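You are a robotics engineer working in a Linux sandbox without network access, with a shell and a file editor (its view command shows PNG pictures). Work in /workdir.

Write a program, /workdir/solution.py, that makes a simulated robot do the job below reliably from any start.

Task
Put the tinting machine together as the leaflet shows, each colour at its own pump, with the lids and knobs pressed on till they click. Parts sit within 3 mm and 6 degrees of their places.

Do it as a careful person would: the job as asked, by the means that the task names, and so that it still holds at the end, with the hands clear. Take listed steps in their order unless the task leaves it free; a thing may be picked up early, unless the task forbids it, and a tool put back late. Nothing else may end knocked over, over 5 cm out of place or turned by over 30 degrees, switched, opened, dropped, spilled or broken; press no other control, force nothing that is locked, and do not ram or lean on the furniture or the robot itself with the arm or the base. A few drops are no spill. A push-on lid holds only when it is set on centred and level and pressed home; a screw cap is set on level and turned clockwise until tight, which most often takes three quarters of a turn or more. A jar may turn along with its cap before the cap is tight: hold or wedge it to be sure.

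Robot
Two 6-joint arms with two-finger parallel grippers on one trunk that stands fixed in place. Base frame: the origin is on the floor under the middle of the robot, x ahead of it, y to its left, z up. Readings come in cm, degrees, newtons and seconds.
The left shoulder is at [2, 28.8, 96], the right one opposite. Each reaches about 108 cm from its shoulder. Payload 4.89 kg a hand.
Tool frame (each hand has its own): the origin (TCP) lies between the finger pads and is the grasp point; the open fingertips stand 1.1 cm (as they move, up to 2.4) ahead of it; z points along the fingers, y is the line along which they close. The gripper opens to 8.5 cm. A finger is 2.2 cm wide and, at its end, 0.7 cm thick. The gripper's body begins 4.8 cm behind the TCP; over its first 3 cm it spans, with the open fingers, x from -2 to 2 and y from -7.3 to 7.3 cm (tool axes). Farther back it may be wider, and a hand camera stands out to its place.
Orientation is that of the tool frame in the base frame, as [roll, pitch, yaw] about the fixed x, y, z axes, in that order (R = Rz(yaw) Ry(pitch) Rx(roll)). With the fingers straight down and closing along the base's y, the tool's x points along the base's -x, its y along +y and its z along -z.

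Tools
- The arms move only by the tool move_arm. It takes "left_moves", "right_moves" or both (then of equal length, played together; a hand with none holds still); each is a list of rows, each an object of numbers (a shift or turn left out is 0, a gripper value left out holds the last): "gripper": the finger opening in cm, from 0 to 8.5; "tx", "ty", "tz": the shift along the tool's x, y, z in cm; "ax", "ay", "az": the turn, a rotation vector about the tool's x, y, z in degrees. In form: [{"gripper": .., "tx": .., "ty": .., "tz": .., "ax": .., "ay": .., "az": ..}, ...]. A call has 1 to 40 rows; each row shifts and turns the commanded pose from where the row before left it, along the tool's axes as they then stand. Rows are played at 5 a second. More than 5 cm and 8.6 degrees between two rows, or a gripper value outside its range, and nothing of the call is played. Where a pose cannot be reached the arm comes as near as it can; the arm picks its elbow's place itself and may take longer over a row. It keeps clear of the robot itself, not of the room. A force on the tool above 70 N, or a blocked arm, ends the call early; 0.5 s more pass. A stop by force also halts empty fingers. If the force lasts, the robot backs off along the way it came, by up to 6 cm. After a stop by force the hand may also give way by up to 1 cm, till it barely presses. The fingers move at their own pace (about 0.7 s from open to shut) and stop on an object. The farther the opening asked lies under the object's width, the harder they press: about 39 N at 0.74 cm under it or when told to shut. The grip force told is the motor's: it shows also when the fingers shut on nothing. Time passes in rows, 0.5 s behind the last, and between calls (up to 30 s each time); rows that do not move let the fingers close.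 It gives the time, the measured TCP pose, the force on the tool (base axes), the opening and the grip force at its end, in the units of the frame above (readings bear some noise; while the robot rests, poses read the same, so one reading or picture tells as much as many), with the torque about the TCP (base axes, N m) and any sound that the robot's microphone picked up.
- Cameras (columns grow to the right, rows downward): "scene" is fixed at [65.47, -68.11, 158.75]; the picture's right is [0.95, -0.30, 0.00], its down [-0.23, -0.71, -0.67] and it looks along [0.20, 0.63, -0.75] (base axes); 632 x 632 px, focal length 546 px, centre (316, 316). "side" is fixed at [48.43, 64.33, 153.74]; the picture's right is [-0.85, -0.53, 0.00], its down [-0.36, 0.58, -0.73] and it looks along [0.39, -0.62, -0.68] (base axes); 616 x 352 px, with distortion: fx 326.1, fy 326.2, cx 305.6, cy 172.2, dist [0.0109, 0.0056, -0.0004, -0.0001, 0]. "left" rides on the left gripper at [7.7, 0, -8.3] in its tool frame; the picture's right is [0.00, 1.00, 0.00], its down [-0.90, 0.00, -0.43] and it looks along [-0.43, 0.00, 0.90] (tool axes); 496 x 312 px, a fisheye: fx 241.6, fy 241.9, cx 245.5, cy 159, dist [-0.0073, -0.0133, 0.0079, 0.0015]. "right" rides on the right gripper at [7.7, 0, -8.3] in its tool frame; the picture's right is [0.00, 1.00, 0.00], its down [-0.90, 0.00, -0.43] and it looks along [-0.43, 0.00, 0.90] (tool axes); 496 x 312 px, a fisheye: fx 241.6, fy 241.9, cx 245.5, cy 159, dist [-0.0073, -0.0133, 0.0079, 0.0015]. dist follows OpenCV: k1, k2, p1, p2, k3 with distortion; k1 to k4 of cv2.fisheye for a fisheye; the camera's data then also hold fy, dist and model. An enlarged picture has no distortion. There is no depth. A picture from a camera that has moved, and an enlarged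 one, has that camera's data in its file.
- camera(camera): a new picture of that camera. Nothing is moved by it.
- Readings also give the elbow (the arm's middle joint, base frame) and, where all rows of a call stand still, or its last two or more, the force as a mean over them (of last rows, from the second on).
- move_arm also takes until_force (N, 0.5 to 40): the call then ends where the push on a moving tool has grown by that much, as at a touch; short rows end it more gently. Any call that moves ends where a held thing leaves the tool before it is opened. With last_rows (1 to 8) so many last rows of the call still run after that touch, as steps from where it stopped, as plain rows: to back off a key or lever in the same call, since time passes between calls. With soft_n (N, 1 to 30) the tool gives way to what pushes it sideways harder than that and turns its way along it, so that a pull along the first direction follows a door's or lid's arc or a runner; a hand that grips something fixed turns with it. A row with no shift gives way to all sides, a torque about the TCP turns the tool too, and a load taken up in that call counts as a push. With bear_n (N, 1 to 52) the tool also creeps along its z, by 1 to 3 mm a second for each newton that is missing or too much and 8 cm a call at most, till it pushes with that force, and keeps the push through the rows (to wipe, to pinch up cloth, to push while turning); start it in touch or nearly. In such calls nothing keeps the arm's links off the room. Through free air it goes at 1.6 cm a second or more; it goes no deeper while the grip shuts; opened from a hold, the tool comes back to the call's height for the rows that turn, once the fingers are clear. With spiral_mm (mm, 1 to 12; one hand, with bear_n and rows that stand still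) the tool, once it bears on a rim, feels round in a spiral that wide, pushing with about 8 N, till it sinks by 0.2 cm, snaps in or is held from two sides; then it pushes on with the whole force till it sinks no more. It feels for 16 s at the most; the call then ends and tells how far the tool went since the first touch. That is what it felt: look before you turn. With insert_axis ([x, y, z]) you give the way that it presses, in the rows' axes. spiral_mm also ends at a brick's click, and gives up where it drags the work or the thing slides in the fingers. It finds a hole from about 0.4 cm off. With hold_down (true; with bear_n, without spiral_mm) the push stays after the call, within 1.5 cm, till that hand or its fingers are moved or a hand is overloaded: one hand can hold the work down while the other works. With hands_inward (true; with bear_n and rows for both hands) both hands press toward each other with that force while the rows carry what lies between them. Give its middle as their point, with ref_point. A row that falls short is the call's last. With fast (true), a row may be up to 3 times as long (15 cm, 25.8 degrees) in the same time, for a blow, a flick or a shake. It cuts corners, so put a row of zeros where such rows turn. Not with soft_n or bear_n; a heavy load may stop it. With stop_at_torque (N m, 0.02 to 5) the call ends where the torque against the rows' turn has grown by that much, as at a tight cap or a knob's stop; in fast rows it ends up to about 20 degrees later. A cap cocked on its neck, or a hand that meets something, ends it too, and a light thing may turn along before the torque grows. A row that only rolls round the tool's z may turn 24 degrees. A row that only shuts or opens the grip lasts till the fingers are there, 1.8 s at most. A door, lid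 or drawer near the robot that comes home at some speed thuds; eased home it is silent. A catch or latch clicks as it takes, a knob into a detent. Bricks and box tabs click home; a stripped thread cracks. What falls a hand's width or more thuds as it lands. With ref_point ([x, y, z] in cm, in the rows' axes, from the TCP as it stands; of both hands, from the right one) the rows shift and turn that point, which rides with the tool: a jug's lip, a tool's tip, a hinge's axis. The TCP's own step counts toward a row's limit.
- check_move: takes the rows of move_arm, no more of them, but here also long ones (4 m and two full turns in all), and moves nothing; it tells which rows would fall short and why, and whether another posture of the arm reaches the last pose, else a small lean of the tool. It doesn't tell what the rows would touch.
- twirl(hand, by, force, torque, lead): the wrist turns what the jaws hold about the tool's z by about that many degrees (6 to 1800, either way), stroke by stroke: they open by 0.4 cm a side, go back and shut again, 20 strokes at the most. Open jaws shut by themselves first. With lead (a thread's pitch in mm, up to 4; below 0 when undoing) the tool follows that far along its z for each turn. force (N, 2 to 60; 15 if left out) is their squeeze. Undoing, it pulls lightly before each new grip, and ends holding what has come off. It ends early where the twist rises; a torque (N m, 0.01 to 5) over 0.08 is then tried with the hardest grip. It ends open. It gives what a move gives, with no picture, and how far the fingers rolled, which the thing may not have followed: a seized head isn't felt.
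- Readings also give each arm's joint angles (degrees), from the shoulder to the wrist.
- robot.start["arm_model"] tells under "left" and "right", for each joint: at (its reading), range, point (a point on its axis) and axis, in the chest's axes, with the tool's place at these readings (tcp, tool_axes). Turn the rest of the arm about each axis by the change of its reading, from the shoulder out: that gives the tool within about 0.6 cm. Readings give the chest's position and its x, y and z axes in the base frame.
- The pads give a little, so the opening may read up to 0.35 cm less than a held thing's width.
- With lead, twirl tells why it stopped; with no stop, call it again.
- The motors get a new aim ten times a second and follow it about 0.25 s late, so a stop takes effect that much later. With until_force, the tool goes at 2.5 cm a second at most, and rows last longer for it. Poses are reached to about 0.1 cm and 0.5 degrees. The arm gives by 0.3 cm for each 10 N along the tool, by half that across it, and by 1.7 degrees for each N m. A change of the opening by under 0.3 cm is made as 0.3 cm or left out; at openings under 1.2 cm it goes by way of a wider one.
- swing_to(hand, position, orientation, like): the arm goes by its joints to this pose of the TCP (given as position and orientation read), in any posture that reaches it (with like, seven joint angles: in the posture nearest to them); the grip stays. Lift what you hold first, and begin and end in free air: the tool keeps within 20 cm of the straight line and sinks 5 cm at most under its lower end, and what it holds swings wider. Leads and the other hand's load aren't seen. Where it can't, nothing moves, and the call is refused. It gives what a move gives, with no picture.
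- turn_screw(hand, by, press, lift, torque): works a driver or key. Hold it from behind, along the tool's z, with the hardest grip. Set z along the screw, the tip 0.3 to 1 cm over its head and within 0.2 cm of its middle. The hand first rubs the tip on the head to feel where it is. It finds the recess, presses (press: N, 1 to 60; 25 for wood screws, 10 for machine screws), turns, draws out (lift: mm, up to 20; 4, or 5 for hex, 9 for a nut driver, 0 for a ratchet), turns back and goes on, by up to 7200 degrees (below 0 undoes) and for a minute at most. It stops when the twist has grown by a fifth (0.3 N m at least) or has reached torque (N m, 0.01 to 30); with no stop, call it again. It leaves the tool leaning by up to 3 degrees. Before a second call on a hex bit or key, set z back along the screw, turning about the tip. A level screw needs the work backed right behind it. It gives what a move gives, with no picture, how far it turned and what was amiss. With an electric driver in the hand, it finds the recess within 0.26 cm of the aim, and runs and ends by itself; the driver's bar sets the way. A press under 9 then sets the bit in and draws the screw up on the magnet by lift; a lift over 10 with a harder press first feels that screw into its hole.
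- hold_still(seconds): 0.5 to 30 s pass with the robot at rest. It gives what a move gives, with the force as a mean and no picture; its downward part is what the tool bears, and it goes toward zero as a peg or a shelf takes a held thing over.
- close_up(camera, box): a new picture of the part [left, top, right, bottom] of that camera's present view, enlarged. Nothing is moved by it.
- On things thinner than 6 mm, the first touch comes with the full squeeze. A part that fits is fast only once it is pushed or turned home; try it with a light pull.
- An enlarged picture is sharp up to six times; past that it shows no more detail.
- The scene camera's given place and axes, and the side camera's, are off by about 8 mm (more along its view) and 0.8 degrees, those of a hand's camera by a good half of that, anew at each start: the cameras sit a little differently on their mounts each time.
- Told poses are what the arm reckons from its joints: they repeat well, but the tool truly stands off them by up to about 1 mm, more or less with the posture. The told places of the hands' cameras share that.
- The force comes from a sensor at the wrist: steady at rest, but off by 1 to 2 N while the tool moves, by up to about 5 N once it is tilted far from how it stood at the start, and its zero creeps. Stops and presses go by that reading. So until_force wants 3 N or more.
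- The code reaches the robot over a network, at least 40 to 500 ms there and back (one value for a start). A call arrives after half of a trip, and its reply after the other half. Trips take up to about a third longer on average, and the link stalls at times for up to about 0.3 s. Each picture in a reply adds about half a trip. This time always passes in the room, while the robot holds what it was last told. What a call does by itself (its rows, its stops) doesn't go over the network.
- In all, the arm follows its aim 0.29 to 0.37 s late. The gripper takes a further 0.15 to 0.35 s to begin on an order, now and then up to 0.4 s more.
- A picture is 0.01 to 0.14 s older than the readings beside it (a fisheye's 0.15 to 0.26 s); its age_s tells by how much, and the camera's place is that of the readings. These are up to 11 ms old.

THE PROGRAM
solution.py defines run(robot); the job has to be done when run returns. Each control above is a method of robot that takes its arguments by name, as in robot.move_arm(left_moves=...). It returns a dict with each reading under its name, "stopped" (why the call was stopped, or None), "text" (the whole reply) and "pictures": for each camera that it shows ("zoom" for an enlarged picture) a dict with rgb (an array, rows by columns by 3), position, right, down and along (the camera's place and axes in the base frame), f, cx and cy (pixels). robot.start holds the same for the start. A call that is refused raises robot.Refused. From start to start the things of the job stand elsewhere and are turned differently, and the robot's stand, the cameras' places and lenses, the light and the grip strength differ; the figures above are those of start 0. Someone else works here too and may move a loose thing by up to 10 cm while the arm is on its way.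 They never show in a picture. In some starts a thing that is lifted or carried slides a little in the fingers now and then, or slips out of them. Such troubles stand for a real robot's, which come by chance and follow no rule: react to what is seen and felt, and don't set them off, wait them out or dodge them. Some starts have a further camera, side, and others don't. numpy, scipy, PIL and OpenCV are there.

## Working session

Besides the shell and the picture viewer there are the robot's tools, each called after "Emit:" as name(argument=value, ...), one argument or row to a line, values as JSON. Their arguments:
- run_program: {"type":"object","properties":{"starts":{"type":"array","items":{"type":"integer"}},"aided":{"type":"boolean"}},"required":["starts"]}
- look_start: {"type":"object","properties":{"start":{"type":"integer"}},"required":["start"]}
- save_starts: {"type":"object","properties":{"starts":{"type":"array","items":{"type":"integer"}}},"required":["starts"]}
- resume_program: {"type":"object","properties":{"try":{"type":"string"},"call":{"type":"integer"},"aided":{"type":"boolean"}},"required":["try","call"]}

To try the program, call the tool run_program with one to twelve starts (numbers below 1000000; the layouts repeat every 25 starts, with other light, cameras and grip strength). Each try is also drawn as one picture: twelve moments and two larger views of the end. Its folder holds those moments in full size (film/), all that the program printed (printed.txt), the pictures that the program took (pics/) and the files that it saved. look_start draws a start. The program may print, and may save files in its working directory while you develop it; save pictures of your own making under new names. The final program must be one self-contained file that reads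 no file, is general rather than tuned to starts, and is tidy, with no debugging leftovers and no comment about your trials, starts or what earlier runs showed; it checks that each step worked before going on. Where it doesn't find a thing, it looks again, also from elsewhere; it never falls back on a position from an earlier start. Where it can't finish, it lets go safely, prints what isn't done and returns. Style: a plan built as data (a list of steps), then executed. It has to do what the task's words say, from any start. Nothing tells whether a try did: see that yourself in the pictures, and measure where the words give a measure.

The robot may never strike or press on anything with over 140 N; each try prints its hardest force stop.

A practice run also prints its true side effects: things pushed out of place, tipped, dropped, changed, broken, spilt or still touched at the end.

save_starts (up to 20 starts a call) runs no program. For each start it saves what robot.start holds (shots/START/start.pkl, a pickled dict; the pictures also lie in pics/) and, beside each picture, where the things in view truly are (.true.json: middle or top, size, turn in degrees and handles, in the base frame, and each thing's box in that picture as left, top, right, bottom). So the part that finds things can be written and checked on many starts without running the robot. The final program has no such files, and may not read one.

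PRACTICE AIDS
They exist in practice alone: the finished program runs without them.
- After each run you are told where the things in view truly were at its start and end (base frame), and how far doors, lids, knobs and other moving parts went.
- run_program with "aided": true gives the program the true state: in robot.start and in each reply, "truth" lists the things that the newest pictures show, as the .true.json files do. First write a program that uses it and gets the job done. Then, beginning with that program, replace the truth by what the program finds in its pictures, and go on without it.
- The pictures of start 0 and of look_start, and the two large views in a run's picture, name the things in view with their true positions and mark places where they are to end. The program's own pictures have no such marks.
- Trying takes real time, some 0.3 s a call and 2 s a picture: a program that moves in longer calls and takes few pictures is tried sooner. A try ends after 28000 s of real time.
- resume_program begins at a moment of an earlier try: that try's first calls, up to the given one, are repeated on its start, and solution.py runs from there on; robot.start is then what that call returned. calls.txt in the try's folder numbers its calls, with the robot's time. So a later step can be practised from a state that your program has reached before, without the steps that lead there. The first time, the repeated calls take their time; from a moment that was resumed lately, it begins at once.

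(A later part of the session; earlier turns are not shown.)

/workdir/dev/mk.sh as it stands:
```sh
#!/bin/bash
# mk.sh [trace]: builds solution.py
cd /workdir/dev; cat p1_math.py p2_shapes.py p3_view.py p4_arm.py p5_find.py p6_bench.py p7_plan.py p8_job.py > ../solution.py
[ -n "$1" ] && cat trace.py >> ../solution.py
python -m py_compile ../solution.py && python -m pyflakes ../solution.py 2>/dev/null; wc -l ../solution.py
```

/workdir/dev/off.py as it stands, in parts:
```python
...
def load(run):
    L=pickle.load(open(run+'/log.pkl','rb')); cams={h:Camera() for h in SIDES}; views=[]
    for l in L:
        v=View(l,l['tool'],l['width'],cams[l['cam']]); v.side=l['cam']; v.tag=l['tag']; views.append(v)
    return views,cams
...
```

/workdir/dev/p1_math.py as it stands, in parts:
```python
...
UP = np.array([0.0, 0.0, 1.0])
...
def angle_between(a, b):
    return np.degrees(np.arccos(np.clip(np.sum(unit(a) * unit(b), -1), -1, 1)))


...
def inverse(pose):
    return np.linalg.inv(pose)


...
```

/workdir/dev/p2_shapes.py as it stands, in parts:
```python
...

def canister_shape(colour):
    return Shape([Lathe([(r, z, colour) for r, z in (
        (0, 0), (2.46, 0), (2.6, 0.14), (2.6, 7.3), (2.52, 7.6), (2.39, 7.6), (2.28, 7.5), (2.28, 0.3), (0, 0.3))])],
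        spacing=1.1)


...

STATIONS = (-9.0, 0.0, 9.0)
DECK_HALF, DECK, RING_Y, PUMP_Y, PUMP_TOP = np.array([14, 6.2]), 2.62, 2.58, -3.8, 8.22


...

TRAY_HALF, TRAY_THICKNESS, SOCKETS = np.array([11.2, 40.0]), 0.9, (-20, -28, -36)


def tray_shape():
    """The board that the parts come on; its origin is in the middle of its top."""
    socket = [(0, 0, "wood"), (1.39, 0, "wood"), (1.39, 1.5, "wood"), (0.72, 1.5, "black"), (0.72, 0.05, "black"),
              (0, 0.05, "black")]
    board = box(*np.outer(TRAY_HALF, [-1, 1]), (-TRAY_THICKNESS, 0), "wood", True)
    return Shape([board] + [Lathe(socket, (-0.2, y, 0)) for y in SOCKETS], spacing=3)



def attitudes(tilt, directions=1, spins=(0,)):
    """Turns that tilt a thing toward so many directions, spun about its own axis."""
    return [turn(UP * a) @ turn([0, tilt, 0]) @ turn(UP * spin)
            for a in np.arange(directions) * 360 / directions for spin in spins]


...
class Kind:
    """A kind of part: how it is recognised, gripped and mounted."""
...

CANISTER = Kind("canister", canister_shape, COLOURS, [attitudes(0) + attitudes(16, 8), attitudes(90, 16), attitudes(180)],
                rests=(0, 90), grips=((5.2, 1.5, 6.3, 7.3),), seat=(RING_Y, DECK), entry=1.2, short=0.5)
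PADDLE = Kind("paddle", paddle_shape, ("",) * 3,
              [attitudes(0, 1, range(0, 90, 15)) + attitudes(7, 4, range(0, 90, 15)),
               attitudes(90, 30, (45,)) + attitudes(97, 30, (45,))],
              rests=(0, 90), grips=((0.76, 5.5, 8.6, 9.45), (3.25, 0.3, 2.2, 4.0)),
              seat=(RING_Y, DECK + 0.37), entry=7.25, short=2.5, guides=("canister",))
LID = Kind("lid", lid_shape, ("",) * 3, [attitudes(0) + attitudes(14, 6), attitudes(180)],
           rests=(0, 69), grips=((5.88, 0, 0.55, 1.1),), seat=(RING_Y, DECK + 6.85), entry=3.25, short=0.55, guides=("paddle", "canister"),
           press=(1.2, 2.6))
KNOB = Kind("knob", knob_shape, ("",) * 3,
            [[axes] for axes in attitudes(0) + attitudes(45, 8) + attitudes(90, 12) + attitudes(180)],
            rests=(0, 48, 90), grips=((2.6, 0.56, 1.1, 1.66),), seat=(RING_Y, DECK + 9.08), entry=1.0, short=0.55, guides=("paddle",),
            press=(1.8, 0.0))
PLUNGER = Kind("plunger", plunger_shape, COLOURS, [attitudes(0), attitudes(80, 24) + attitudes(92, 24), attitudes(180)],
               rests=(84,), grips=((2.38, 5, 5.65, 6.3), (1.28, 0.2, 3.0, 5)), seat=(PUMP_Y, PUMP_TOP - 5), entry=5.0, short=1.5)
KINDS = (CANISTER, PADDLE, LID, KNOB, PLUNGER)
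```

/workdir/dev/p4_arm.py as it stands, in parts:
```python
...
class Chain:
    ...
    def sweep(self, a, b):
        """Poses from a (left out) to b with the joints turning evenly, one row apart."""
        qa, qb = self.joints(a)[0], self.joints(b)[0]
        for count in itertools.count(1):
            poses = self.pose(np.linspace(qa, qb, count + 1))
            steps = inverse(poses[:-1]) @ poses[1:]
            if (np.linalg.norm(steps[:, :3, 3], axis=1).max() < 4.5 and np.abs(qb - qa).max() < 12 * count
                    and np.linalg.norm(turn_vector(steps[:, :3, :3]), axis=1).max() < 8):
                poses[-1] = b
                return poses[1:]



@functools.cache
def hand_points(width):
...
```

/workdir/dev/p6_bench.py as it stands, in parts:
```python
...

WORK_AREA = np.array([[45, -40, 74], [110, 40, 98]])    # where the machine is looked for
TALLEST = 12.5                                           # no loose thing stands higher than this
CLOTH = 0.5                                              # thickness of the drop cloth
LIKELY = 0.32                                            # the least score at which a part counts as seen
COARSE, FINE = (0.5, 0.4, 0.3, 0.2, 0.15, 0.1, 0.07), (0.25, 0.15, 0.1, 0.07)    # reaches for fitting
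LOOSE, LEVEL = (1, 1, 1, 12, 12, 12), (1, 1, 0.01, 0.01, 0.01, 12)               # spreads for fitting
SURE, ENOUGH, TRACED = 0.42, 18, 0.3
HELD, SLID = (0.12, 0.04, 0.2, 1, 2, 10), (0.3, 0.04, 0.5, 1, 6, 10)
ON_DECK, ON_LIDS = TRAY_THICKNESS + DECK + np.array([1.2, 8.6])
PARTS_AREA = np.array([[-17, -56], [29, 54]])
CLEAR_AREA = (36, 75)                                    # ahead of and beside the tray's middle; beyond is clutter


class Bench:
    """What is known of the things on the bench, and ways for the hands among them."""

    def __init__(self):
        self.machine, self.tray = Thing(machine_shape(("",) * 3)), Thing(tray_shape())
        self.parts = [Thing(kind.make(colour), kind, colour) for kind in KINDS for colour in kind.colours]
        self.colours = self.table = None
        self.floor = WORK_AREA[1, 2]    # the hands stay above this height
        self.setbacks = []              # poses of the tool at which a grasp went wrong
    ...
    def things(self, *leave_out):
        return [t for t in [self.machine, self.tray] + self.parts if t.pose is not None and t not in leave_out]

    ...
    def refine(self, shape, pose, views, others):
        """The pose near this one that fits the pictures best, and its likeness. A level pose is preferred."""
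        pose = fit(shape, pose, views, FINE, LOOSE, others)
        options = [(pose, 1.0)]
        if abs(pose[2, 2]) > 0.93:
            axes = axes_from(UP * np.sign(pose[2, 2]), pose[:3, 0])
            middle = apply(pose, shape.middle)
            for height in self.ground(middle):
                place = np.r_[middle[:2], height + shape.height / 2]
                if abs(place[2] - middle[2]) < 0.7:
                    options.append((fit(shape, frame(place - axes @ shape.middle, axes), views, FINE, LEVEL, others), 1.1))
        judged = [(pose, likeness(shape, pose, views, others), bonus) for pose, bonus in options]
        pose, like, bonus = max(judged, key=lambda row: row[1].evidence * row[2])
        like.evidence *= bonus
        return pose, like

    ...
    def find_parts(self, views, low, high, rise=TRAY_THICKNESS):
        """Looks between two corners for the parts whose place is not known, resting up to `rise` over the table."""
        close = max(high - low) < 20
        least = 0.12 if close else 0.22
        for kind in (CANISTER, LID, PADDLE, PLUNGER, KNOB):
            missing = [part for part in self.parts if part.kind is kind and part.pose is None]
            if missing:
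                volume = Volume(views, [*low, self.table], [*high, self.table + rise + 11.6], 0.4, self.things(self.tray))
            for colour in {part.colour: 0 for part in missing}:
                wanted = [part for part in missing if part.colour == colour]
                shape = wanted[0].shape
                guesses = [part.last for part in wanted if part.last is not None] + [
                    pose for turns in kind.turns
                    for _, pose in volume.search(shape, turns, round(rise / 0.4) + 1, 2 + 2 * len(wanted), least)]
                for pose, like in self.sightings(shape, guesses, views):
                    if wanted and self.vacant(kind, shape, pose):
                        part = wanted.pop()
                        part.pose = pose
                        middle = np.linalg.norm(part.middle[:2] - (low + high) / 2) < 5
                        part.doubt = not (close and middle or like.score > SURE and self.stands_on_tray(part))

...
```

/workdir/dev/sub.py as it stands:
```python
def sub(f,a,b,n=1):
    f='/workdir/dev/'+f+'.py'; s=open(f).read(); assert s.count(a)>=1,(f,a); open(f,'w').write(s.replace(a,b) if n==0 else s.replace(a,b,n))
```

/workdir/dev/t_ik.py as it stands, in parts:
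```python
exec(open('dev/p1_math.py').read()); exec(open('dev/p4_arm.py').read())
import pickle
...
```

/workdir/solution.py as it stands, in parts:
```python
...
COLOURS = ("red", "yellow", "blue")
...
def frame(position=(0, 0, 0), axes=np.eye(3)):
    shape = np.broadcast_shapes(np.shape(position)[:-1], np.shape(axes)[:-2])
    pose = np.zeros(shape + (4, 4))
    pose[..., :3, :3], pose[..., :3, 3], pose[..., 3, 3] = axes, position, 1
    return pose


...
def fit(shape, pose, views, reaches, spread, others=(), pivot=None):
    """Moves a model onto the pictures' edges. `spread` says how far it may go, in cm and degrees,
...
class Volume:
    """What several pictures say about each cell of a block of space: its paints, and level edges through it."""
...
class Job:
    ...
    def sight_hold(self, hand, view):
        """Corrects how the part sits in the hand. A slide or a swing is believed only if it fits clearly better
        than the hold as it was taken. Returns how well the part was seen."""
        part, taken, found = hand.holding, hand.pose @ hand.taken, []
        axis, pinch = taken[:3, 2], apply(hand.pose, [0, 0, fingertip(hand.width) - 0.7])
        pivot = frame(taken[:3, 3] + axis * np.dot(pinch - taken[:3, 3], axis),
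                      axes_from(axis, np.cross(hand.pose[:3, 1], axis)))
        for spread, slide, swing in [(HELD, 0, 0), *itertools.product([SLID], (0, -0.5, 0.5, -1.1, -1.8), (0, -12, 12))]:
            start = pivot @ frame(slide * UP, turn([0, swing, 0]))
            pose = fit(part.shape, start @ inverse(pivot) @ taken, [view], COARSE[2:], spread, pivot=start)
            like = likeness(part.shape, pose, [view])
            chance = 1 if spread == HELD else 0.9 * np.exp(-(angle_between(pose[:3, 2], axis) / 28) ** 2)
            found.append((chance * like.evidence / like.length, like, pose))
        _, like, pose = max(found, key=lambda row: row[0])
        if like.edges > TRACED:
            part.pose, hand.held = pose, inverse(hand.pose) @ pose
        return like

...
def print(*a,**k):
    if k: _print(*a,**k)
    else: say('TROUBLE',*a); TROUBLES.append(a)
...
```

```bash
cd /workdir; cp -r dev /tmp/dev_backup_$(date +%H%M) ; cat > /tmp/ed.py <<'EOF'
exec(open('dev/sub.py').read())
s=open('dev/p2_shapes.py').read()
i=s.index('CANISTER = Kind(')
s=s[:i]+'''CANISTER = Kind("canister", canister_shape, COLOURS,
                [attitudes(0) + attitudes(16, 8), attitudes(90, 16), attitudes(180)],
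                rests=(0, 90), grips=((5.2, 1.5, 6.3, 7.3),),
                seat=(RING_Y, DECK), entry=1.2, short=0.5)
PADDLE = Kind("paddle", paddle_shape, ("",) * 3,
              [attitudes(0, 1, range(0, 90, 15)) + attitudes(7, 4, range(0, 90, 15)),
               attitudes(90, 30, (45,)) + attitudes(97, 30, (45,))],
              rests=(0, 90), grips=((0.76, 5.5, 8.6, 9.45), (3.25, 0.3, 2.2, 4.0)),
              seat=(RING_Y, DECK + 0.37), entry=7.25, short=2.5, guides=("canister",))
LID = Kind("lid", lid_shape, ("",) * 3,
           [attitudes(0) + attitudes(14, 6), attitudes(180)],
           rests=(0, 69), grips=((5.88, 0, 0.55, 1.1),),
           seat=(RING_Y, DECK + 6.85), entry=3.25, short=0.55, guides=("paddle", "canister"), press=(1.2, 2.6))
KNOB = Kind("knob", knob_shape, ("",) * 3,
            [[axes] for axes in attitudes(0) + attitudes(45, 8) + attitudes(90, 12) + attitudes(180)],
            rests=(0, 48, 90), grips=((2.6, 0.56, 1.1, 1.66),),
            seat=(RING_Y, DECK + 9.08), entry=1.0, short=0.55, guides=("paddle",), press=(1.8, 0.0))
PLUNGER = Kind("plunger", plunger_shape, COLOURS,
               [attitudes(0), attitudes(80, 24) + attitudes(92, 24), attitudes(180)],
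               rests=(84,), grips=((2.38, 5, 5.65, 6.3), (1.28, 0.2, 3.0, 5)),
               seat=(PUMP_Y, PUMP_TOP - 5), entry=5.0, short=1.5)
KINDS = (CANISTER, PADDLE, LID, KNOB, PLUNGER)
'''
s=s.replace('spacing=3)\n\n\n\ndef attitudes','spacing=3)\n\n\n# ------------------------------------------------------------------ kinds of parts\n\ndef attitudes')
s=s.replace('''def canister_shape(colour):''','''# ------------------------------------------------------------------ the things of the job

def canister_shape(colour):''')
s=s.replace('''STATIONS = (-9.0, 0.0, 9.0)
DECK_HALF, DECK, RING_Y, PUMP_Y, PUMP_TOP = np.array([14, 6.2]), 2.62, 2.58, -3.8, 8.22
''','''STATIONS = (-9.0, 0.0, 9.0)                    # x of each ring and its pump in the machine's frame
RING_Y, PUMP_Y = 2.58, -3.8
DECK_HALF = np.array([14, 6.2])                # half the deck's length and width
DECK, PUMP_TOP = 2.62, 8.22                    # heights over the machine's foot
''')
s=s.replace('''TRAY_HALF, TRAY_THICKNESS, SOCKETS = np.array([11.2, 40.0]), 0.9, (-20, -28, -36)
''','''TRAY_HALF, TRAY_THICKNESS = np.array([11.2, 40.0]), 0.9
SOCKETS = (-20, -28, -36)    # y of the plungers' holders in the tray's frame
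''')
open('dev/p2_shapes.py','w').write(s)

s=open('dev/p6_bench.py').read()
i=s.index('WORK_AREA ='); j=s.index('class Bench')
s=s[:i]+'''WORK_AREA = np.array([[45, -40, 74], [110, 40, 98]])    # where the machine is looked for
PARTS_AREA = np.array([[-17, -56], [29, 54]])           # where parts are looked for, from the tray's middle
CLEAR_AREA = (36, 75)                                   # ahead of and beside the tray's middle; beyond is clutter
TALLEST = 12.5                                          # no loose thing stands higher than this
CLOTH = 0.5                                             # thickness of the drop cloth
ON_DECK = TRAY_THICKNESS + DECK + 1.2                   # how high over the table a fallen part may rest: on a ring,
ON_LIDS = TRAY_THICKNESS + DECK + 8.6                   # or on top of a canister

LIKELY, SURE = 0.32, 0.42    # scores at which a part counts as seen, and as needing no closer look
ENOUGH = 18                  # the least merit at which a part counts as seen
TRACED = 0.3                 # the share of its outline by which a thing is seen where it is expected

COARSE, FINE = (0.5, 0.4, 0.3, 0.2, 0.15, 0.1, 0.07), (0.25, 0.15, 0.1, 0.07)    # reaches for fitting
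LOOSE, LEVEL = (1, 1, 1, 12, 12, 12), (1, 1, 0.01, 0.01, 0.01, 12)               # spreads for a part that lies about
HELD, SLID = (0.12, 0.04, 0.2, 1, 2, 10), (0.3, 0.04, 0.5, 1, 6, 10)             # and for one in the fingers


'''+s[j:]
open('dev/p6_bench.py','w').write(s)
sub('p6_bench','''                    options.append((fit(shape, frame(place - axes @ shape.middle, axes), views, FINE, LEVEL, others), 1.1))
''','''                    level = frame(place - axes @ shape.middle, axes)
                    options.append((fit(shape, level, views, FINE, LEVEL, others), 1.1))
''')
sub('p6_bench','''                volume = Volume(views, [*low, self.table], [*high, self.table + rise + 11.6], 0.4, self.things(self.tray))
''','''                top = self.table + rise + TALLEST - TRAY_THICKNESS
                volume = Volume(views, [*low, self.table], [*high, top], 0.4, self.things(self.tray))
''')
sub('p8_job','''        for spread, slide, swing in [(HELD, 0, 0), *itertools.product([SLID], (0, -0.5, 0.5, -1.1, -1.8), (0, -12, 12))]:
''','''        slips = itertools.product([SLID], (0, -0.5, 0.5, -1.1, -1.8), (0, -12, 12))
        for spread, slide, swing in [(HELD, 0, 0), *slips]:
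''')
s=open('dev/p4_arm.py').read()
s=s.replace('return poses[1:]\n\n\n\n@','return poses[1:]\n\n\n@')
open('dev/p4_arm.py','w').write(s)
EOF
python /tmp/ed.py; rm dev/FAULTS; dev/mk.sh; awk 'length>120{print FILENAME":"FNR": "length}' solution.py; python - <<'EOF'
import re
s=open('/workdir/solution.py').read()
for m in re.finditer(r'\n{4,}',s): print('blank',s[:m.start()].count('\n'))
for m in re.finditer(r'[^\n]\n\n?# -----',s): print('sec',s[:m.start()].count('\n'))
EOF
python -m pycodestyle --max-line-length=120 solution.py 2>&1 | head
```

```text
1840 ../solution.py
sec 389
sec 604
python3.13: No module named pycodestyle
```

```bash
cd /workdir; for f in p3_view p4_arm; do sed -i '1i\\' dev/$f.py; done; dev/mk.sh; python - <<'EOF'
import re
s=open('/workdir/solution.py').read()
for m in re.finditer(r'\n{4,}',s): print('blank',s[:m.start()].count('\n'))
for m in re.finditer(r'[^\n]\n\n?# -----',s): print('sec',s[:m.start()].count('\n'))
EOF
echo "dict(where=['lift'],most=0,p=0,flips=[dict(lid=69,plunger=84),dict(lid=180)])" > dev/FAULTS; dev/mk.sh t; cat dev/t36.py | head -30; ls dev/worlds | head -30
```

```text
1842 ../solution.py
1938 ../solution.py
exec(open('dev/off.py').read())
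V=replay('runs/'+sys.argv[1]); n=int(sys.argv[1].split('start')[1]); H=hands_of(n)
for kind,tilts in ((LID,(180,)),):
    v=next(v for v in V[22:] if v.tag=='sight_part' and sum(s is not None for s in v.l['stations'])==3*KINDS.index(kind)+1)
    for t in tilts:
      for h in H:
        b=bench_at(v); P=Planner(b,H); p=next(p for p in b.parts if p.kind is kind and p.station is None); p.pose=next(P.rest_poses(p,h,[t])); st=[s for s in STATIONS if not b.mounted(kind.name,s)]
        out=[]; t0=time.time()
        try:
          for _ in range(4):
            m=P.next_move([(p,s) for s in st]); out.append(f"{m.hand.side} c{m.cost:.1f} lean{angle_between(m.pick[:3,2],-UP):.0f}>{angle_between(m.drop[:3,2],-UP):.0f} t{angle_between(m.goal[:3,2],UP):.0f}")
            if m.station is not None: break
            p.pose=m.goal
            if kind is LID and m.goal[2,2]>0: p.pose=frame([*m.goal[:2,3],b.tray.pose[2,3]])
        except Trouble as e: out.append(str(e))
        print(kind.name,t,h.side,' | '.join(out),f'{time.time()-t0:.0f}s',flush=True)
0.pkl
1.pkl
10.pkl
11.pkl
12.pkl
13.pkl
14.pkl
15.pkl
16.pkl
17.pkl
18.pkl
19.pkl
2.pkl
20.pkl
21.pkl
22.pkl
23.pkl
24.pkl
3.pkl
4.pkl
5.pkl
6.pkl
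7.pkl
8.pkl
9.pkl
cal0.pkl
cal1.pkl
cal10.pkl
cal11.pkl
cal12.pkl
```

```bash
cd /workdir; echo "dict(where=['lift'],most=0,p=0,flips=[dict(lid=108)])" > dev/FAULTS
```

```text
(no output)
```

Emit:
run_program(
  starts=[143,168,140,119],
  aided=true,
)

```text
start 143: the program ran to its end; ended at 901 s after 451 calls; force stops 0; side effects: none; picture: runs/022_start143/film.png
truly, at the start (base frame, cm): tinting machine middle [86.6, -8.0, 85.0], turned -90.0 degrees; red canister middle [91.1, 34.1, 84.3], turned 158.0 degrees; stirring paddle middle [93.4, -28.0, 85.7], turned -45.0 degrees; red plunger middle [80.3, -42.3, 84.2], turned -163.0 degrees; yellow canister middle [99.9, 33.7, 84.5], turned -80.0 degrees; stirring paddle middle [93.4, -36.0, 85.7], turned -45.0 degrees; yellow plunger middle [83.3, -26.3, 84.2], turned 140.0 degrees; blue canister middle [90.2, 22.9, 84.7], turned 11.0 degrees; stirring paddle middle [88.6, -57.1, 81.6], turned -23.0 degrees; blue plunger middle [96.5, -9.0, 84.2], turned 92.0 degrees; canister lid middle [78.8, 34.0, 81.3], turned 54.0 degrees; grey stirrer knob middle [75.5, -23.1, 81.8], turned -110.0 degrees; canister lid middle [78.6, 24.6, 81.6], turned -27.0 degrees; grey stirrer knob middle [81.4, -34.1, 81.8], turned 173.0 degrees; canister lid middle [81.8, 10.8, 81.6], turned -90.0 degrees; grey stirrer knob middle [81.1, -50.3, 81.3], turned -5.0 degrees
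truly, at the end (base frame, cm): tinting machine middle [86.6, -8.0, 85.0], turned -90.0 degrees; red canister middle [89.9, 1.0, 87.3], turned 74.0 degrees; stirring paddle middle [89.9, -8.0, 88.7], turned -28.0 degrees; red plunger middle [83.4, 1.0, 87.4], turned -125.0 degrees; yellow canister middle [89.9, -8.0, 87.3], turned -157.0 degrees; stirring paddle middle [89.8, 1.0, 88.7], turned -18.0 degrees; yellow plunger middle [83.5, -8.0, 87.4], turned 158.0 degrees; blue canister middle [89.8, -17.0, 87.3], turned -21.0 degrees; stirring paddle middle [89.8, -17.0, 88.7], turned 134.0 degrees; blue plunger middle [83.4, -17.0, 87.4], turned 109.0 degrees; canister lid middle [89.9, 1.0, 91.1], turned -63.0 degrees; grey stirrer knob middle [89.8, 1.0, 93.5], turned -82.0 degrees; canister lid middle [89.9, -8.0, 91.1], turned -69.0 degrees; grey stirrer knob middle [89.9, -8.0, 93.5], turned -161.0 degrees; canister lid middle [89.8, -17.0, 91.1], turned -142.0 degrees; grey stirrer knob middle [89.8, -17.0, 93.5], turned 69.0 degrees
done 15 troubles 1 pics 102 real 1317s cpu 89s mem 343

start 168: the program ran to its end; ended at 902 s after 426 calls; force stops 0; side effects: none; picture: runs/022_start168/film.png
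truly, at the start (base frame, cm): tinting machine middle [86.6, -8.0, 85.0], turned -90.0 degrees; red canister middle [91.1, 34.1, 84.3], turned 158.0 degrees; stirring paddle middle [93.4, -28.0, 85.7], turned -45.0 degrees; red plunger middle [80.3, -42.3, 84.2], turned -163.0 degrees; yellow canister middle [99.9, 33.7, 84.5], turned -80.0 degrees; stirring paddle middle [93.4, -36.0, 85.7], turned -45.0 degrees; yellow plunger middle [83.3, -26.3, 84.2], turned 140.0 degrees; blue canister middle [90.2, 22.9, 84.7], turned 11.0 degrees; stirring paddle middle [88.6, -57.1, 81.6], turned -23.0 degrees; blue plunger middle [96.5, -9.0, 84.2], turned 92.0 degrees; canister lid middle [78.8, 34.0, 81.3], turned 54.0 degrees; grey stirrer knob middle [75.5, -23.1, 81.8], turned -110.0 degrees; canister lid middle [78.6, 24.6, 81.6], turned -27.0 degrees; grey stirrer knob middle [81.4, -34.1, 81.8], turned 173.0 degrees; canister lid middle [81.8, 10.8, 81.6], turned -90.0 degrees; grey stirrer knob middle [81.1, -50.3, 81.3], turned -5.0 degrees
truly, at the end (base frame, cm): tinting machine middle [86.6, -8.0, 85.0], turned -90.0 degrees; red canister middle [89.9, 1.0, 87.3], turned 87.0 degrees; stirring paddle middle [89.9, -8.0, 88.7], turned -24.0 degrees; red plunger middle [83.4, 1.0, 87.4], turned -132.0 degrees; yellow canister middle [89.8, -8.0, 87.3], turned -148.0 degrees; stirring paddle middle [89.9, 1.0, 88.7], turned -24.0 degrees; yellow plunger middle [83.4, -8.0, 87.4], turned 161.0 degrees; blue canister middle [89.8, -17.0, 87.3], turned -18.0 degrees; stirring paddle middle [89.8, -17.1, 88.7], turned 137.0 degrees; blue plunger middle [83.4, -17.0, 87.4], turned 103.0 degrees; canister lid middle [89.9, 1.0, 91.1], turned -64.0 degrees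; grey stirrer knob middle [89.9, 1.0, 93.5], turned -77.0 degrees; canister lid middle [89.8, -8.0, 91.1], turned -66.0 degrees; grey stirrer knob middle [89.9, -8.0, 93.5], turned -156.0 degrees; canister lid middle [89.8, -17.0, 91.1], turned -139.0 degrees; grey stirrer knob middle [89.8, -17.1, 93.5], turned 80.0 degrees
done 15 troubles 0 pics 94 real 1271s cpu 70s mem 344

start 140: the program ran to its end; ended at 1113 s after 523 calls; force stops 0; side effects: none; picture: runs/022_start140/film.png
truly, at the start (base frame, cm): tinting machine middle [81.6, 7.0, 85.0], turned -90.0 degrees; red canister middle [92.9, 35.5, 84.8], turned -22.0 degrees; stirring paddle middle [75.3, -30.4, 85.7], turned -53.0 degrees; red plunger middle [79.9, -10.4, 84.2], turned -159.0 degrees; yellow canister middle [89.7, 48.8, 84.3], turned 128.0 degrees; stirring paddle middle [97.8, -18.0, 82.4], turned -100.0 degrees; yellow plunger middle [88.5, -27.2, 84.2], turned 3.0 degrees; blue canister middle [91.5, 27.1, 84.7], turned 133.0 degrees; stirring paddle middle [87.2, -32.5, 85.7], turned 6.0 degrees; blue plunger middle [96.1, -2.9, 81.4], turned 99.0 degrees; canister lid middle [76.2, 48.5, 81.3], turned -112.0 degrees; grey stirrer knob middle [71.7, -12.4, 81.8], turned 146.0 degrees; canister lid middle [76.8, 34.6, 81.6], turned -90.0 degrees; grey stirrer knob middle [73.1, -17.3, 81.8], turned -121.0 degrees; canister lid middle [76.8, 25.8, 81.6], turned -90.0 degrees; grey stirrer knob middle [74.7, -23.7, 81.8], turned -154.0 degrees
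truly, at the end (base frame, cm): tinting machine middle [81.6, 7.0, 85.0], turned -90.0 degrees; red canister middle [84.8, 16.0, 87.3], turned -53.0 degrees; stirring paddle middle [84.9, 7.0, 88.7], turned -23.0 degrees; red plunger middle [78.4, 16.0, 87.4], turned -151.0 degrees; yellow canister middle [84.9, 7.0, 87.3], turned 36.0 degrees; stirring paddle middle [84.9, 16.1, 88.7], turned -105.0 degrees; yellow plunger middle [78.4, 7.0, 87.4], turned 45.0 degrees; blue canister middle [84.9, -2.0, 87.3], turned 63.0 degrees; stirring paddle middle [84.9, -2.0, 88.7], turned 36.0 degrees; blue plunger middle [78.5, -2.0, 87.4], turned -80.0 degrees; canister lid middle [84.8, 16.0, 91.1], turned 147.0 degrees; grey stirrer knob middle [84.9, -2.0, 93.5], turned 159.0 degrees; canister lid middle [84.9, 7.0, 91.1], turned -109.0 degrees; grey stirrer knob middle [84.9, 7.0, 93.5], turned -50.0 degrees; canister lid middle [84.9, -2.0, 91.1], turned -41.0 degrees; grey stirrer knob middle [84.9, 16.1, 93.5], turned -113.0 degrees
done 15 troubles 1 pics 121 real 1549s cpu 113s mem 336

start 119: the program ran to its end; ended at 1140 s after 516 calls; force stops 0; side effects: none; picture: runs/022_start119/film.png
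truly, at the start (base frame, cm): tinting machine middle [81.6, -3.7, 85.0], turned -89.0 degrees; red canister middle [84.2, 23.7, 84.7], turned -2.0 degrees; stirring paddle middle [97.4, -9.9, 82.1], turned 161.0 degrees; red plunger middle [92.2, -42.7, 84.2], turned 51.0 degrees; yellow canister middle [91.5, 33.9, 84.7], turned 126.0 degrees; stirring paddle middle [88.7, -31.6, 85.7], turned -44.0 degrees; yellow plunger middle [90.2, -23.6, 84.2], turned -90.0 degrees; blue canister middle [86.9, 15.8, 84.7], turned -89.0 degrees; stirring paddle middle [85.2, -40.7, 85.7], turned -23.0 degrees; blue plunger middle [71.0, -28.0, 84.2], turned -85.0 degrees; canister lid middle [77.1, 36.8, 81.5], turned -104.0 degrees; grey stirrer knob middle [71.2, -22.9, 81.8], turned -74.0 degrees; canister lid middle [76.5, 23.9, 81.6], turned -89.0 degrees; grey stirrer knob middle [76.2, -29.9, 81.8], turned -122.0 degrees; canister lid middle [76.6, 15.1, 81.6], turned -89.0 degrees; grey stirrer knob middle [76.3, -47.0, 80.9], turned 44.0 degrees
truly, at the end (base frame, cm): tinting machine middle [81.6, -3.6, 85.0], turned -89.0 degrees; red canister middle [84.8, 5.4, 87.3], turned 0.0 degrees; stirring paddle middle [85.0, -12.6, 88.7], turned 147.0 degrees; red plunger middle [78.3, 5.3, 87.4], turned 83.0 degrees; yellow canister middle [84.9, -3.6, 87.3], turned 89.0 degrees; stirring paddle middle [84.9, -3.5, 88.7], turned -20.0 degrees; yellow plunger middle [78.4, -3.7, 87.4], turned -67.0 degrees; blue canister middle [85.0, -12.6, 87.3], turned -108.0 degrees; stirring paddle middle [84.8, 5.4, 88.7], turned 21.0 degrees; blue plunger middle [78.5, -12.7, 87.4], turned -92.0 degrees; canister lid middle [84.8, 5.4, 91.1], turned 168.0 degrees; grey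 stirrer knob middle [84.8, 5.4, 93.5], turned -9.0 degrees; canister lid middle [84.9, -3.6, 91.1], turned -78.0 degrees; grey stirrer knob middle [84.9, -3.5, 93.5], turned -88.0 degrees; canister lid middle [85.0, -12.6, 91.1], turned -137.0 degrees; grey stirrer knob middle [85.0, -12.6, 93.5], turned -155.0 degrees
done 15 troubles 0 pics 112 real 1561s cpu 95s mem 331
```

```bash
cd /workdir; for s in 143 168 140 119; do echo == $s; grep -E "TROUBLE|INJECT|set down|FOUND|SEARCH|locate " runs/022_start$s/trace.txt | cut -c1-130; done
```

```text
== 143
  84.9   locate red canister [91.11 34.17 84.21]
 121.4   locate yellow canister [99.91 33.83 84.32]
 130.0   locate blue canister [90.14 22.92 84.72]
 249.3   locate paddle [ 88.58 -57.14  81.67]
 379.1   locate lid [78.75 33.96 81.32]
 444.5   INJECT flip lid 108 inf
 563.5   locate knob [ 81.07 -50.31  81.29]
 577.0   locate knob [ 75.55 -23.2   81.82]
 806.7 TROUBLE mount plunger 3 of 3: the part is not seen where it was
 809.0   locate blue plunger [96.52 -8.92 84.23]
== 168
  74.9   locate red canister [91.19 34.08 84.17]
 112.1   locate yellow canister [99.87 33.75 84.59]
 239.6   locate paddle [ 88.6  -57.1   81.78]
 384.6   locate lid [78.81 33.96 81.29]
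 453.1   INJECT flip lid 108 inf
 570.9   locate knob [ 81.13 -50.28  81.38]
 585.3   locate knob [ 75.54 -23.16  81.83]
== 140
  66.4   locate red canister [93.03 35.53 84.77]
 103.7   locate yellow canister [89.75 48.79 84.43]
 112.5   locate blue canister [91.62 27.11 84.77]
 228.8   locate paddle [ 97.91 -17.97  82.51]
 242.6   locate paddle [ 87.28 -32.51  85.82]
 373.9    set down [ 91.14 -13.34  82.6 ] t90
 373.9   locate paddle [ 87.67 -16.68  82.84]
 428.6   locate lid [76.23 48.52 81.42]
 489.2   INJECT flip lid 108 12.446430358030344
 526.4    set down [84.68 40.01 84.1 ] t108
 526.4   locate lid [84.73 40.76 83.99]
 616.6    set down [81.19 37.73 83.71] t69
 616.6   locate lid [81.68 38.23 84.02]
 812.4   locate blue plunger [96.1 -2.9 81.5]
 945.0    set down [ 78.03 -14.46  81.63] t84
 945.0   locate blue plunger [ 75.78 -16.84  82.09]
 974.3 TROUBLE mount plunger 3 of 3: the part slipped out
 976.6   locate blue plunger [ 75.72 -16.05  83.07]
1030.2    set down [ 73.39 -14.46  81.63] t84
1030.2   locate blue plunger [ 75.59 -16.7   81.99]
== 119
  76.7   locate yellow canister [91.56 33.88 84.83]
 227.8   locate paddle [97.38 -9.85 82.24]
 382.9    set down [ 91.44 -39.47  82.65] t90
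 382.9   locate paddle [ 87.95 -36.06  82.96]
 441.7   locate lid [77.07 36.82 81.63]
 510.9   INJECT flip lid 108 12.522834099765003
 548.2    set down [81.13 24.4  84.16] t108
 548.2   locate lid [81.17 25.2  83.94]
 664.5    set down [80.6  27.12 83.77] t69
 664.5   locate lid [81.05 27.57 84.02]
 731.2   locate knob [ 71.21 -22.84  81.93]
 746.1   locate knob [ 76.34 -46.96  81.03]
 895.6    set down [ 75.38 -36.85  82.33] t90
 895.6   locate knob [ 76.   -36.18  82.3 ]
 957.1   locate blue plunger [ 70.97 -27.94  84.33]
```

```bash
cd /workdir; rm -f dev/FAULTS; cat dev/off.py; python - <<'EOF'
import pickle,numpy as np
np.set_printoptions(precision=1,suppress=True,linewidth=200)
w=pickle.load(open('dev/worlds/3.pkl','rb')); print(type(w), w.keys() if isinstance(w,dict) else len(w))
for k,v in (w.items() if isinstance(w,dict) else enumerate(w)): print(k, type(v), getattr(v,'shape',None) or (len(v) if hasattr(v,'__len__') else v))
EOF
```

```text
import sys,pickle,json,time,glob
for f in ('p1_math','p2_shapes','p3_view','p4_arm','p5_find','p6_bench'): exec(compile(open(f'dev/{f}.py').read(),f,'exec'))
sys.path.insert(0,'.'); from tab import truth; from lm import sheet
np.set_printoptions(precision=2,suppress=True,linewidth=200)
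def overlay(v,items,up=1):
    im=cv2.resize(v.rgb,None,fx=up,fy=up,interpolation=cv2.INTER_CUBIC)
    for shape,pose in items:
        l=shape.lines(apply(inverse(pose),v.pose[:3,3])); p=apply(pose,l.points); ok=v.shows(p)
        for q,s in zip(v.project(p[ok]),l.strong[ok]):
            q=(q+.5)*up-.5; cv2.circle(im,(int(q[0]*16),int(q[1]*16)),10,(0,255,0) if s else (255,0,255),-1,cv2.LINE_AA,4)
    return im
def load(run):
    L=pickle.load(open(run+'/log.pkl','rb')); cams={h:Camera() for h in SIDES}; views=[]
    for l in L:
        v=View(l,l['tool'],l['width'],cams[l['cam']]); v.side=l['cam']; v.tag=l['tag']; views.append(v)
    return views,cams
def true_machine(s):
    t=[t for t in truth(s%25) if 'machine' in t['name']][0]; R=turn([0,0,t['yaw']]); return frame(np.array(t['centre'])+R@[0,.6,-4.1],R)
import os
def survey_run(s): return [r for r in sorted(glob.glob('runs/0[01]*_start*')) if r[5:8] in('006','007','010','011','012') and int(r.split('start')[1])%25==s%25][-1]
def calibrated(s):
    run=survey_run(s); views,cams=load(run); b=Bench(); M=b.machine; f=f'dev/worlds/cal{s%25}.pkl'
    if os.path.exists(f):
        d=pickle.load(open(f,'rb')); M.pose=d['M']; b.tray.pose=d['tray']; b.table=M.pose[2,3]-TRAY_THICKNESS
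        for h in SIDES: cams[h].pose,cams[h].white=d[h]
        b.colours=list(COLOURS); M.shape=machine_shape(b.colours)
    else:
        T=true_machine(s)
        M.pose=shifted(T,[.4,-.4,0]); calibrate([cams[h] for h in SIDES],M,[v for v in views if v.tag=='machine'])
        b.read_colours(views); b.find_tray(views)
        pickle.dump(dict(M=M.pose,tray=b.tray.pose,**{h:(cams[h].pose,cams[h].white) for h in SIDES}),open(f,'wb'))
    b.floor=b.table
    return b,views
def replay(run):
    L=pickle.load(open(run+'/log.pkl','rb')); cams={h:Camera() for h in SIDES}; views=[]
    for l in L: l['rgb']=l['rgb'] if l['rgb'].ndim==3 else cv2.imdecode(l['rgb'],1)
    for l in L: cams[l['cam']].pose,cams[l['cam']].white=l['campose'],l['white']
    for l in L:
        v=View(l,l['tool'],l['width'],cams[l['cam']]); v.side=l['cam']; v.tag=l['tag']; v.l=l; views.append(v)
    return views
def bench_at(v):
    b=Bench(); l=v.l; b.colours=list(COLOURS); b.machine.shape=machine_shape(b.colours)
    for t,p in zip([b.machine,b.tray]+b.parts,l['things']): t.pose=None if p is None else p.copy()
    for p,s in zip(b.parts,l['stations']): p.station=s
    if b.machine.pose is not None: b.table=b.floor=(b.machine if b.tray.pose is None else b.tray).pose[2,3]-TRAY_THICKNESS
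    return b
def world_of(a):
    """a: layout number (old survey logs) or run name -> bench with machine and tray only, survey views, start"""
    if '_' not in a: return (*calibrated(int(a)),int(a))
    V=replay('runs/'+a); b=bench_at(V[21])
    for p in b.parts: p.pose=None; p.station=None
    return b,V[1:21],int(a.split('start')[1])
exec(compile(open('dev/p7_plan.py').read(),'p7_plan','exec'))
class FakeRobot:
    def __init__(s,n): s.start=pickle.load(open(f'shots/{n%25}/start.pkl','rb'))
def hands_of(n): r=FakeRobot(n); return [Hand(r,h,[]) for h in SIDES]
<class 'dict'> dict_keys(['machine', 'tray', 'parts'])
machine <class 'numpy.ndarray'> (4, 4)
tray <class 'numpy.ndarray'> (4, 4)
parts <class 'list'> 15
```

```bash
cd /workdir; python - <<'EOF'
exec(open('dev/off.py').read())
for n in range(25):
    w=pickle.load(open(f'dev/worlds/{n}.pkl','rb')); M,T=w['machine'],w['tray']; rel=inverse(T)@M
    print(n,'T',T[:3,3].round(1),f'{np.degrees(np.arctan2(T[1,0],T[0,0])):.0f}','M rel',rel[:3,3].round(1),f'{np.degrees(np.arctan2(rel[1,0],rel[0,0])):.0f} tilt {angle_between(M[:3,2],UP):.1f}', type(w['parts'][0]), sum(p is None for p in w['parts']))
EOF
```

```text
0 T [81.6 -3.  80.9] -0 M rel [ 0.5  0.  -0. ] -90 tilt 0.1 <class 'numpy.ndarray'> 0
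1 T [66.6  1.9 80.9] -0 M rel [0.5 0.  0. ] -90 tilt 0.0 <class 'numpy.ndarray'> 0
2 T [71.5 -8.  80.8] 0 M rel [6.3 0.2 0. ] 92 tilt 0.0 <class 'numpy.ndarray'> 0
3 T [66.6 12.  80.9] -0 M rel [ 0.6  0.  -0. ] -90 tilt 0.2 <class 'numpy.ndarray'> 0
4 T [66.4 -7.8 80.9] 1 M rel [ 0.6  0.  -0. ] -90 tilt 0.1 <class 'numpy.ndarray'> 0
5 T [71.7  2.  80.9] -0 M rel [ 0.5 -0.  -0. ] -90 tilt 0.0 <class 'numpy.ndarray'> 0
6 T [71.7 12.  80.9] -0 M rel [ 5.1 -2.4 -0. ] 175 tilt 0.1 <class 'numpy.ndarray'> 0
7 T [76.6  2.  80.9] 0 M rel [0.5 0.1 0. ] -90 tilt 0.0 <class 'numpy.ndarray'> 0
8 T [76.7  2.  80.9] -0 M rel [0.5 0.  0. ] -90 tilt 0.0 <class 'numpy.ndarray'> 0
9 T [80.2  6.7 80.9] -0 M rel [0.5 0.  0. ] -90 tilt 0.3 <class 'numpy.ndarray'> 0
10 T [81.7  1.9 80.8] -0 M rel [ 4.6 -1.4 -0. ] 165 tilt 0.1 <class 'numpy.ndarray'> 0
11 T [76.7  7.  81. ] -0 M rel [0.5 0.  0. ] -90 tilt 0.0 <class 'numpy.ndarray'> 0
12 T [81.6  7.  80.9] -0 M rel [0.6 0.  0. ] -90 tilt 0.0 <class 'numpy.ndarray'> 0
13 T [71.6  2.  81. ] -0 M rel [ 0.6 -0.   0. ] -90 tilt 0.0 <class 'numpy.ndarray'> 0
14 T [81.6 -8.  80.9] -0 M rel [ 0.6  0.  -0. ] -90 tilt 0.1 <class 'numpy.ndarray'> 0
15 T [81.7  6.9 80.9] -0 M rel [ 0.5 -0.   0. ] -90 tilt 0.0 <class 'numpy.ndarray'> 0
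16 T [76.7 -8.  80.9] -0 M rel [ 0.5  0.  -0. ] -90 tilt 0.0 <class 'numpy.ndarray'> 0
17 T [71.6 12.1 81. ] 0 M rel [ 0.5  0.  -0. ] -90 tilt 0.0 <class 'numpy.ndarray'> 0
18 T [86.6 -8.  81. ] 0 M rel [ 0.5 -0.  -0. ] -90 tilt 0.0 <class 'numpy.ndarray'> 0
19 T [81.6 -3.7 81. ] 1 M rel [ 0.5 -0.  -0. ] -90 tilt 0.1 <class 'numpy.ndarray'> 0
20 T [81.6  2.  80.9] 0 M rel [0.5 0.  0. ] -90 tilt 0.0 <class 'numpy.ndarray'> 0
21 T [71.7 -8.  80.9] -0 M rel [ 0.6  0.  -0. ] -90 tilt 0.0 <class 'numpy.ndarray'> 0
22 T [81.6 -3.  80.9] -0 M rel [ 0.6 -0.   0. ] -90 tilt 0.0 <class 'numpy.ndarray'> 0
23 T [76.7 -3.1 81. ] -0 M rel [0.5 0.  0. ] -90 tilt 0.0 <class 'numpy.ndarray'> 0
24 T [76.6  2.  80.8] -0 M rel [ 6.8 -3.1 -0. ] -11 tilt 1.3 <class 'numpy.ndarray'> 0
```

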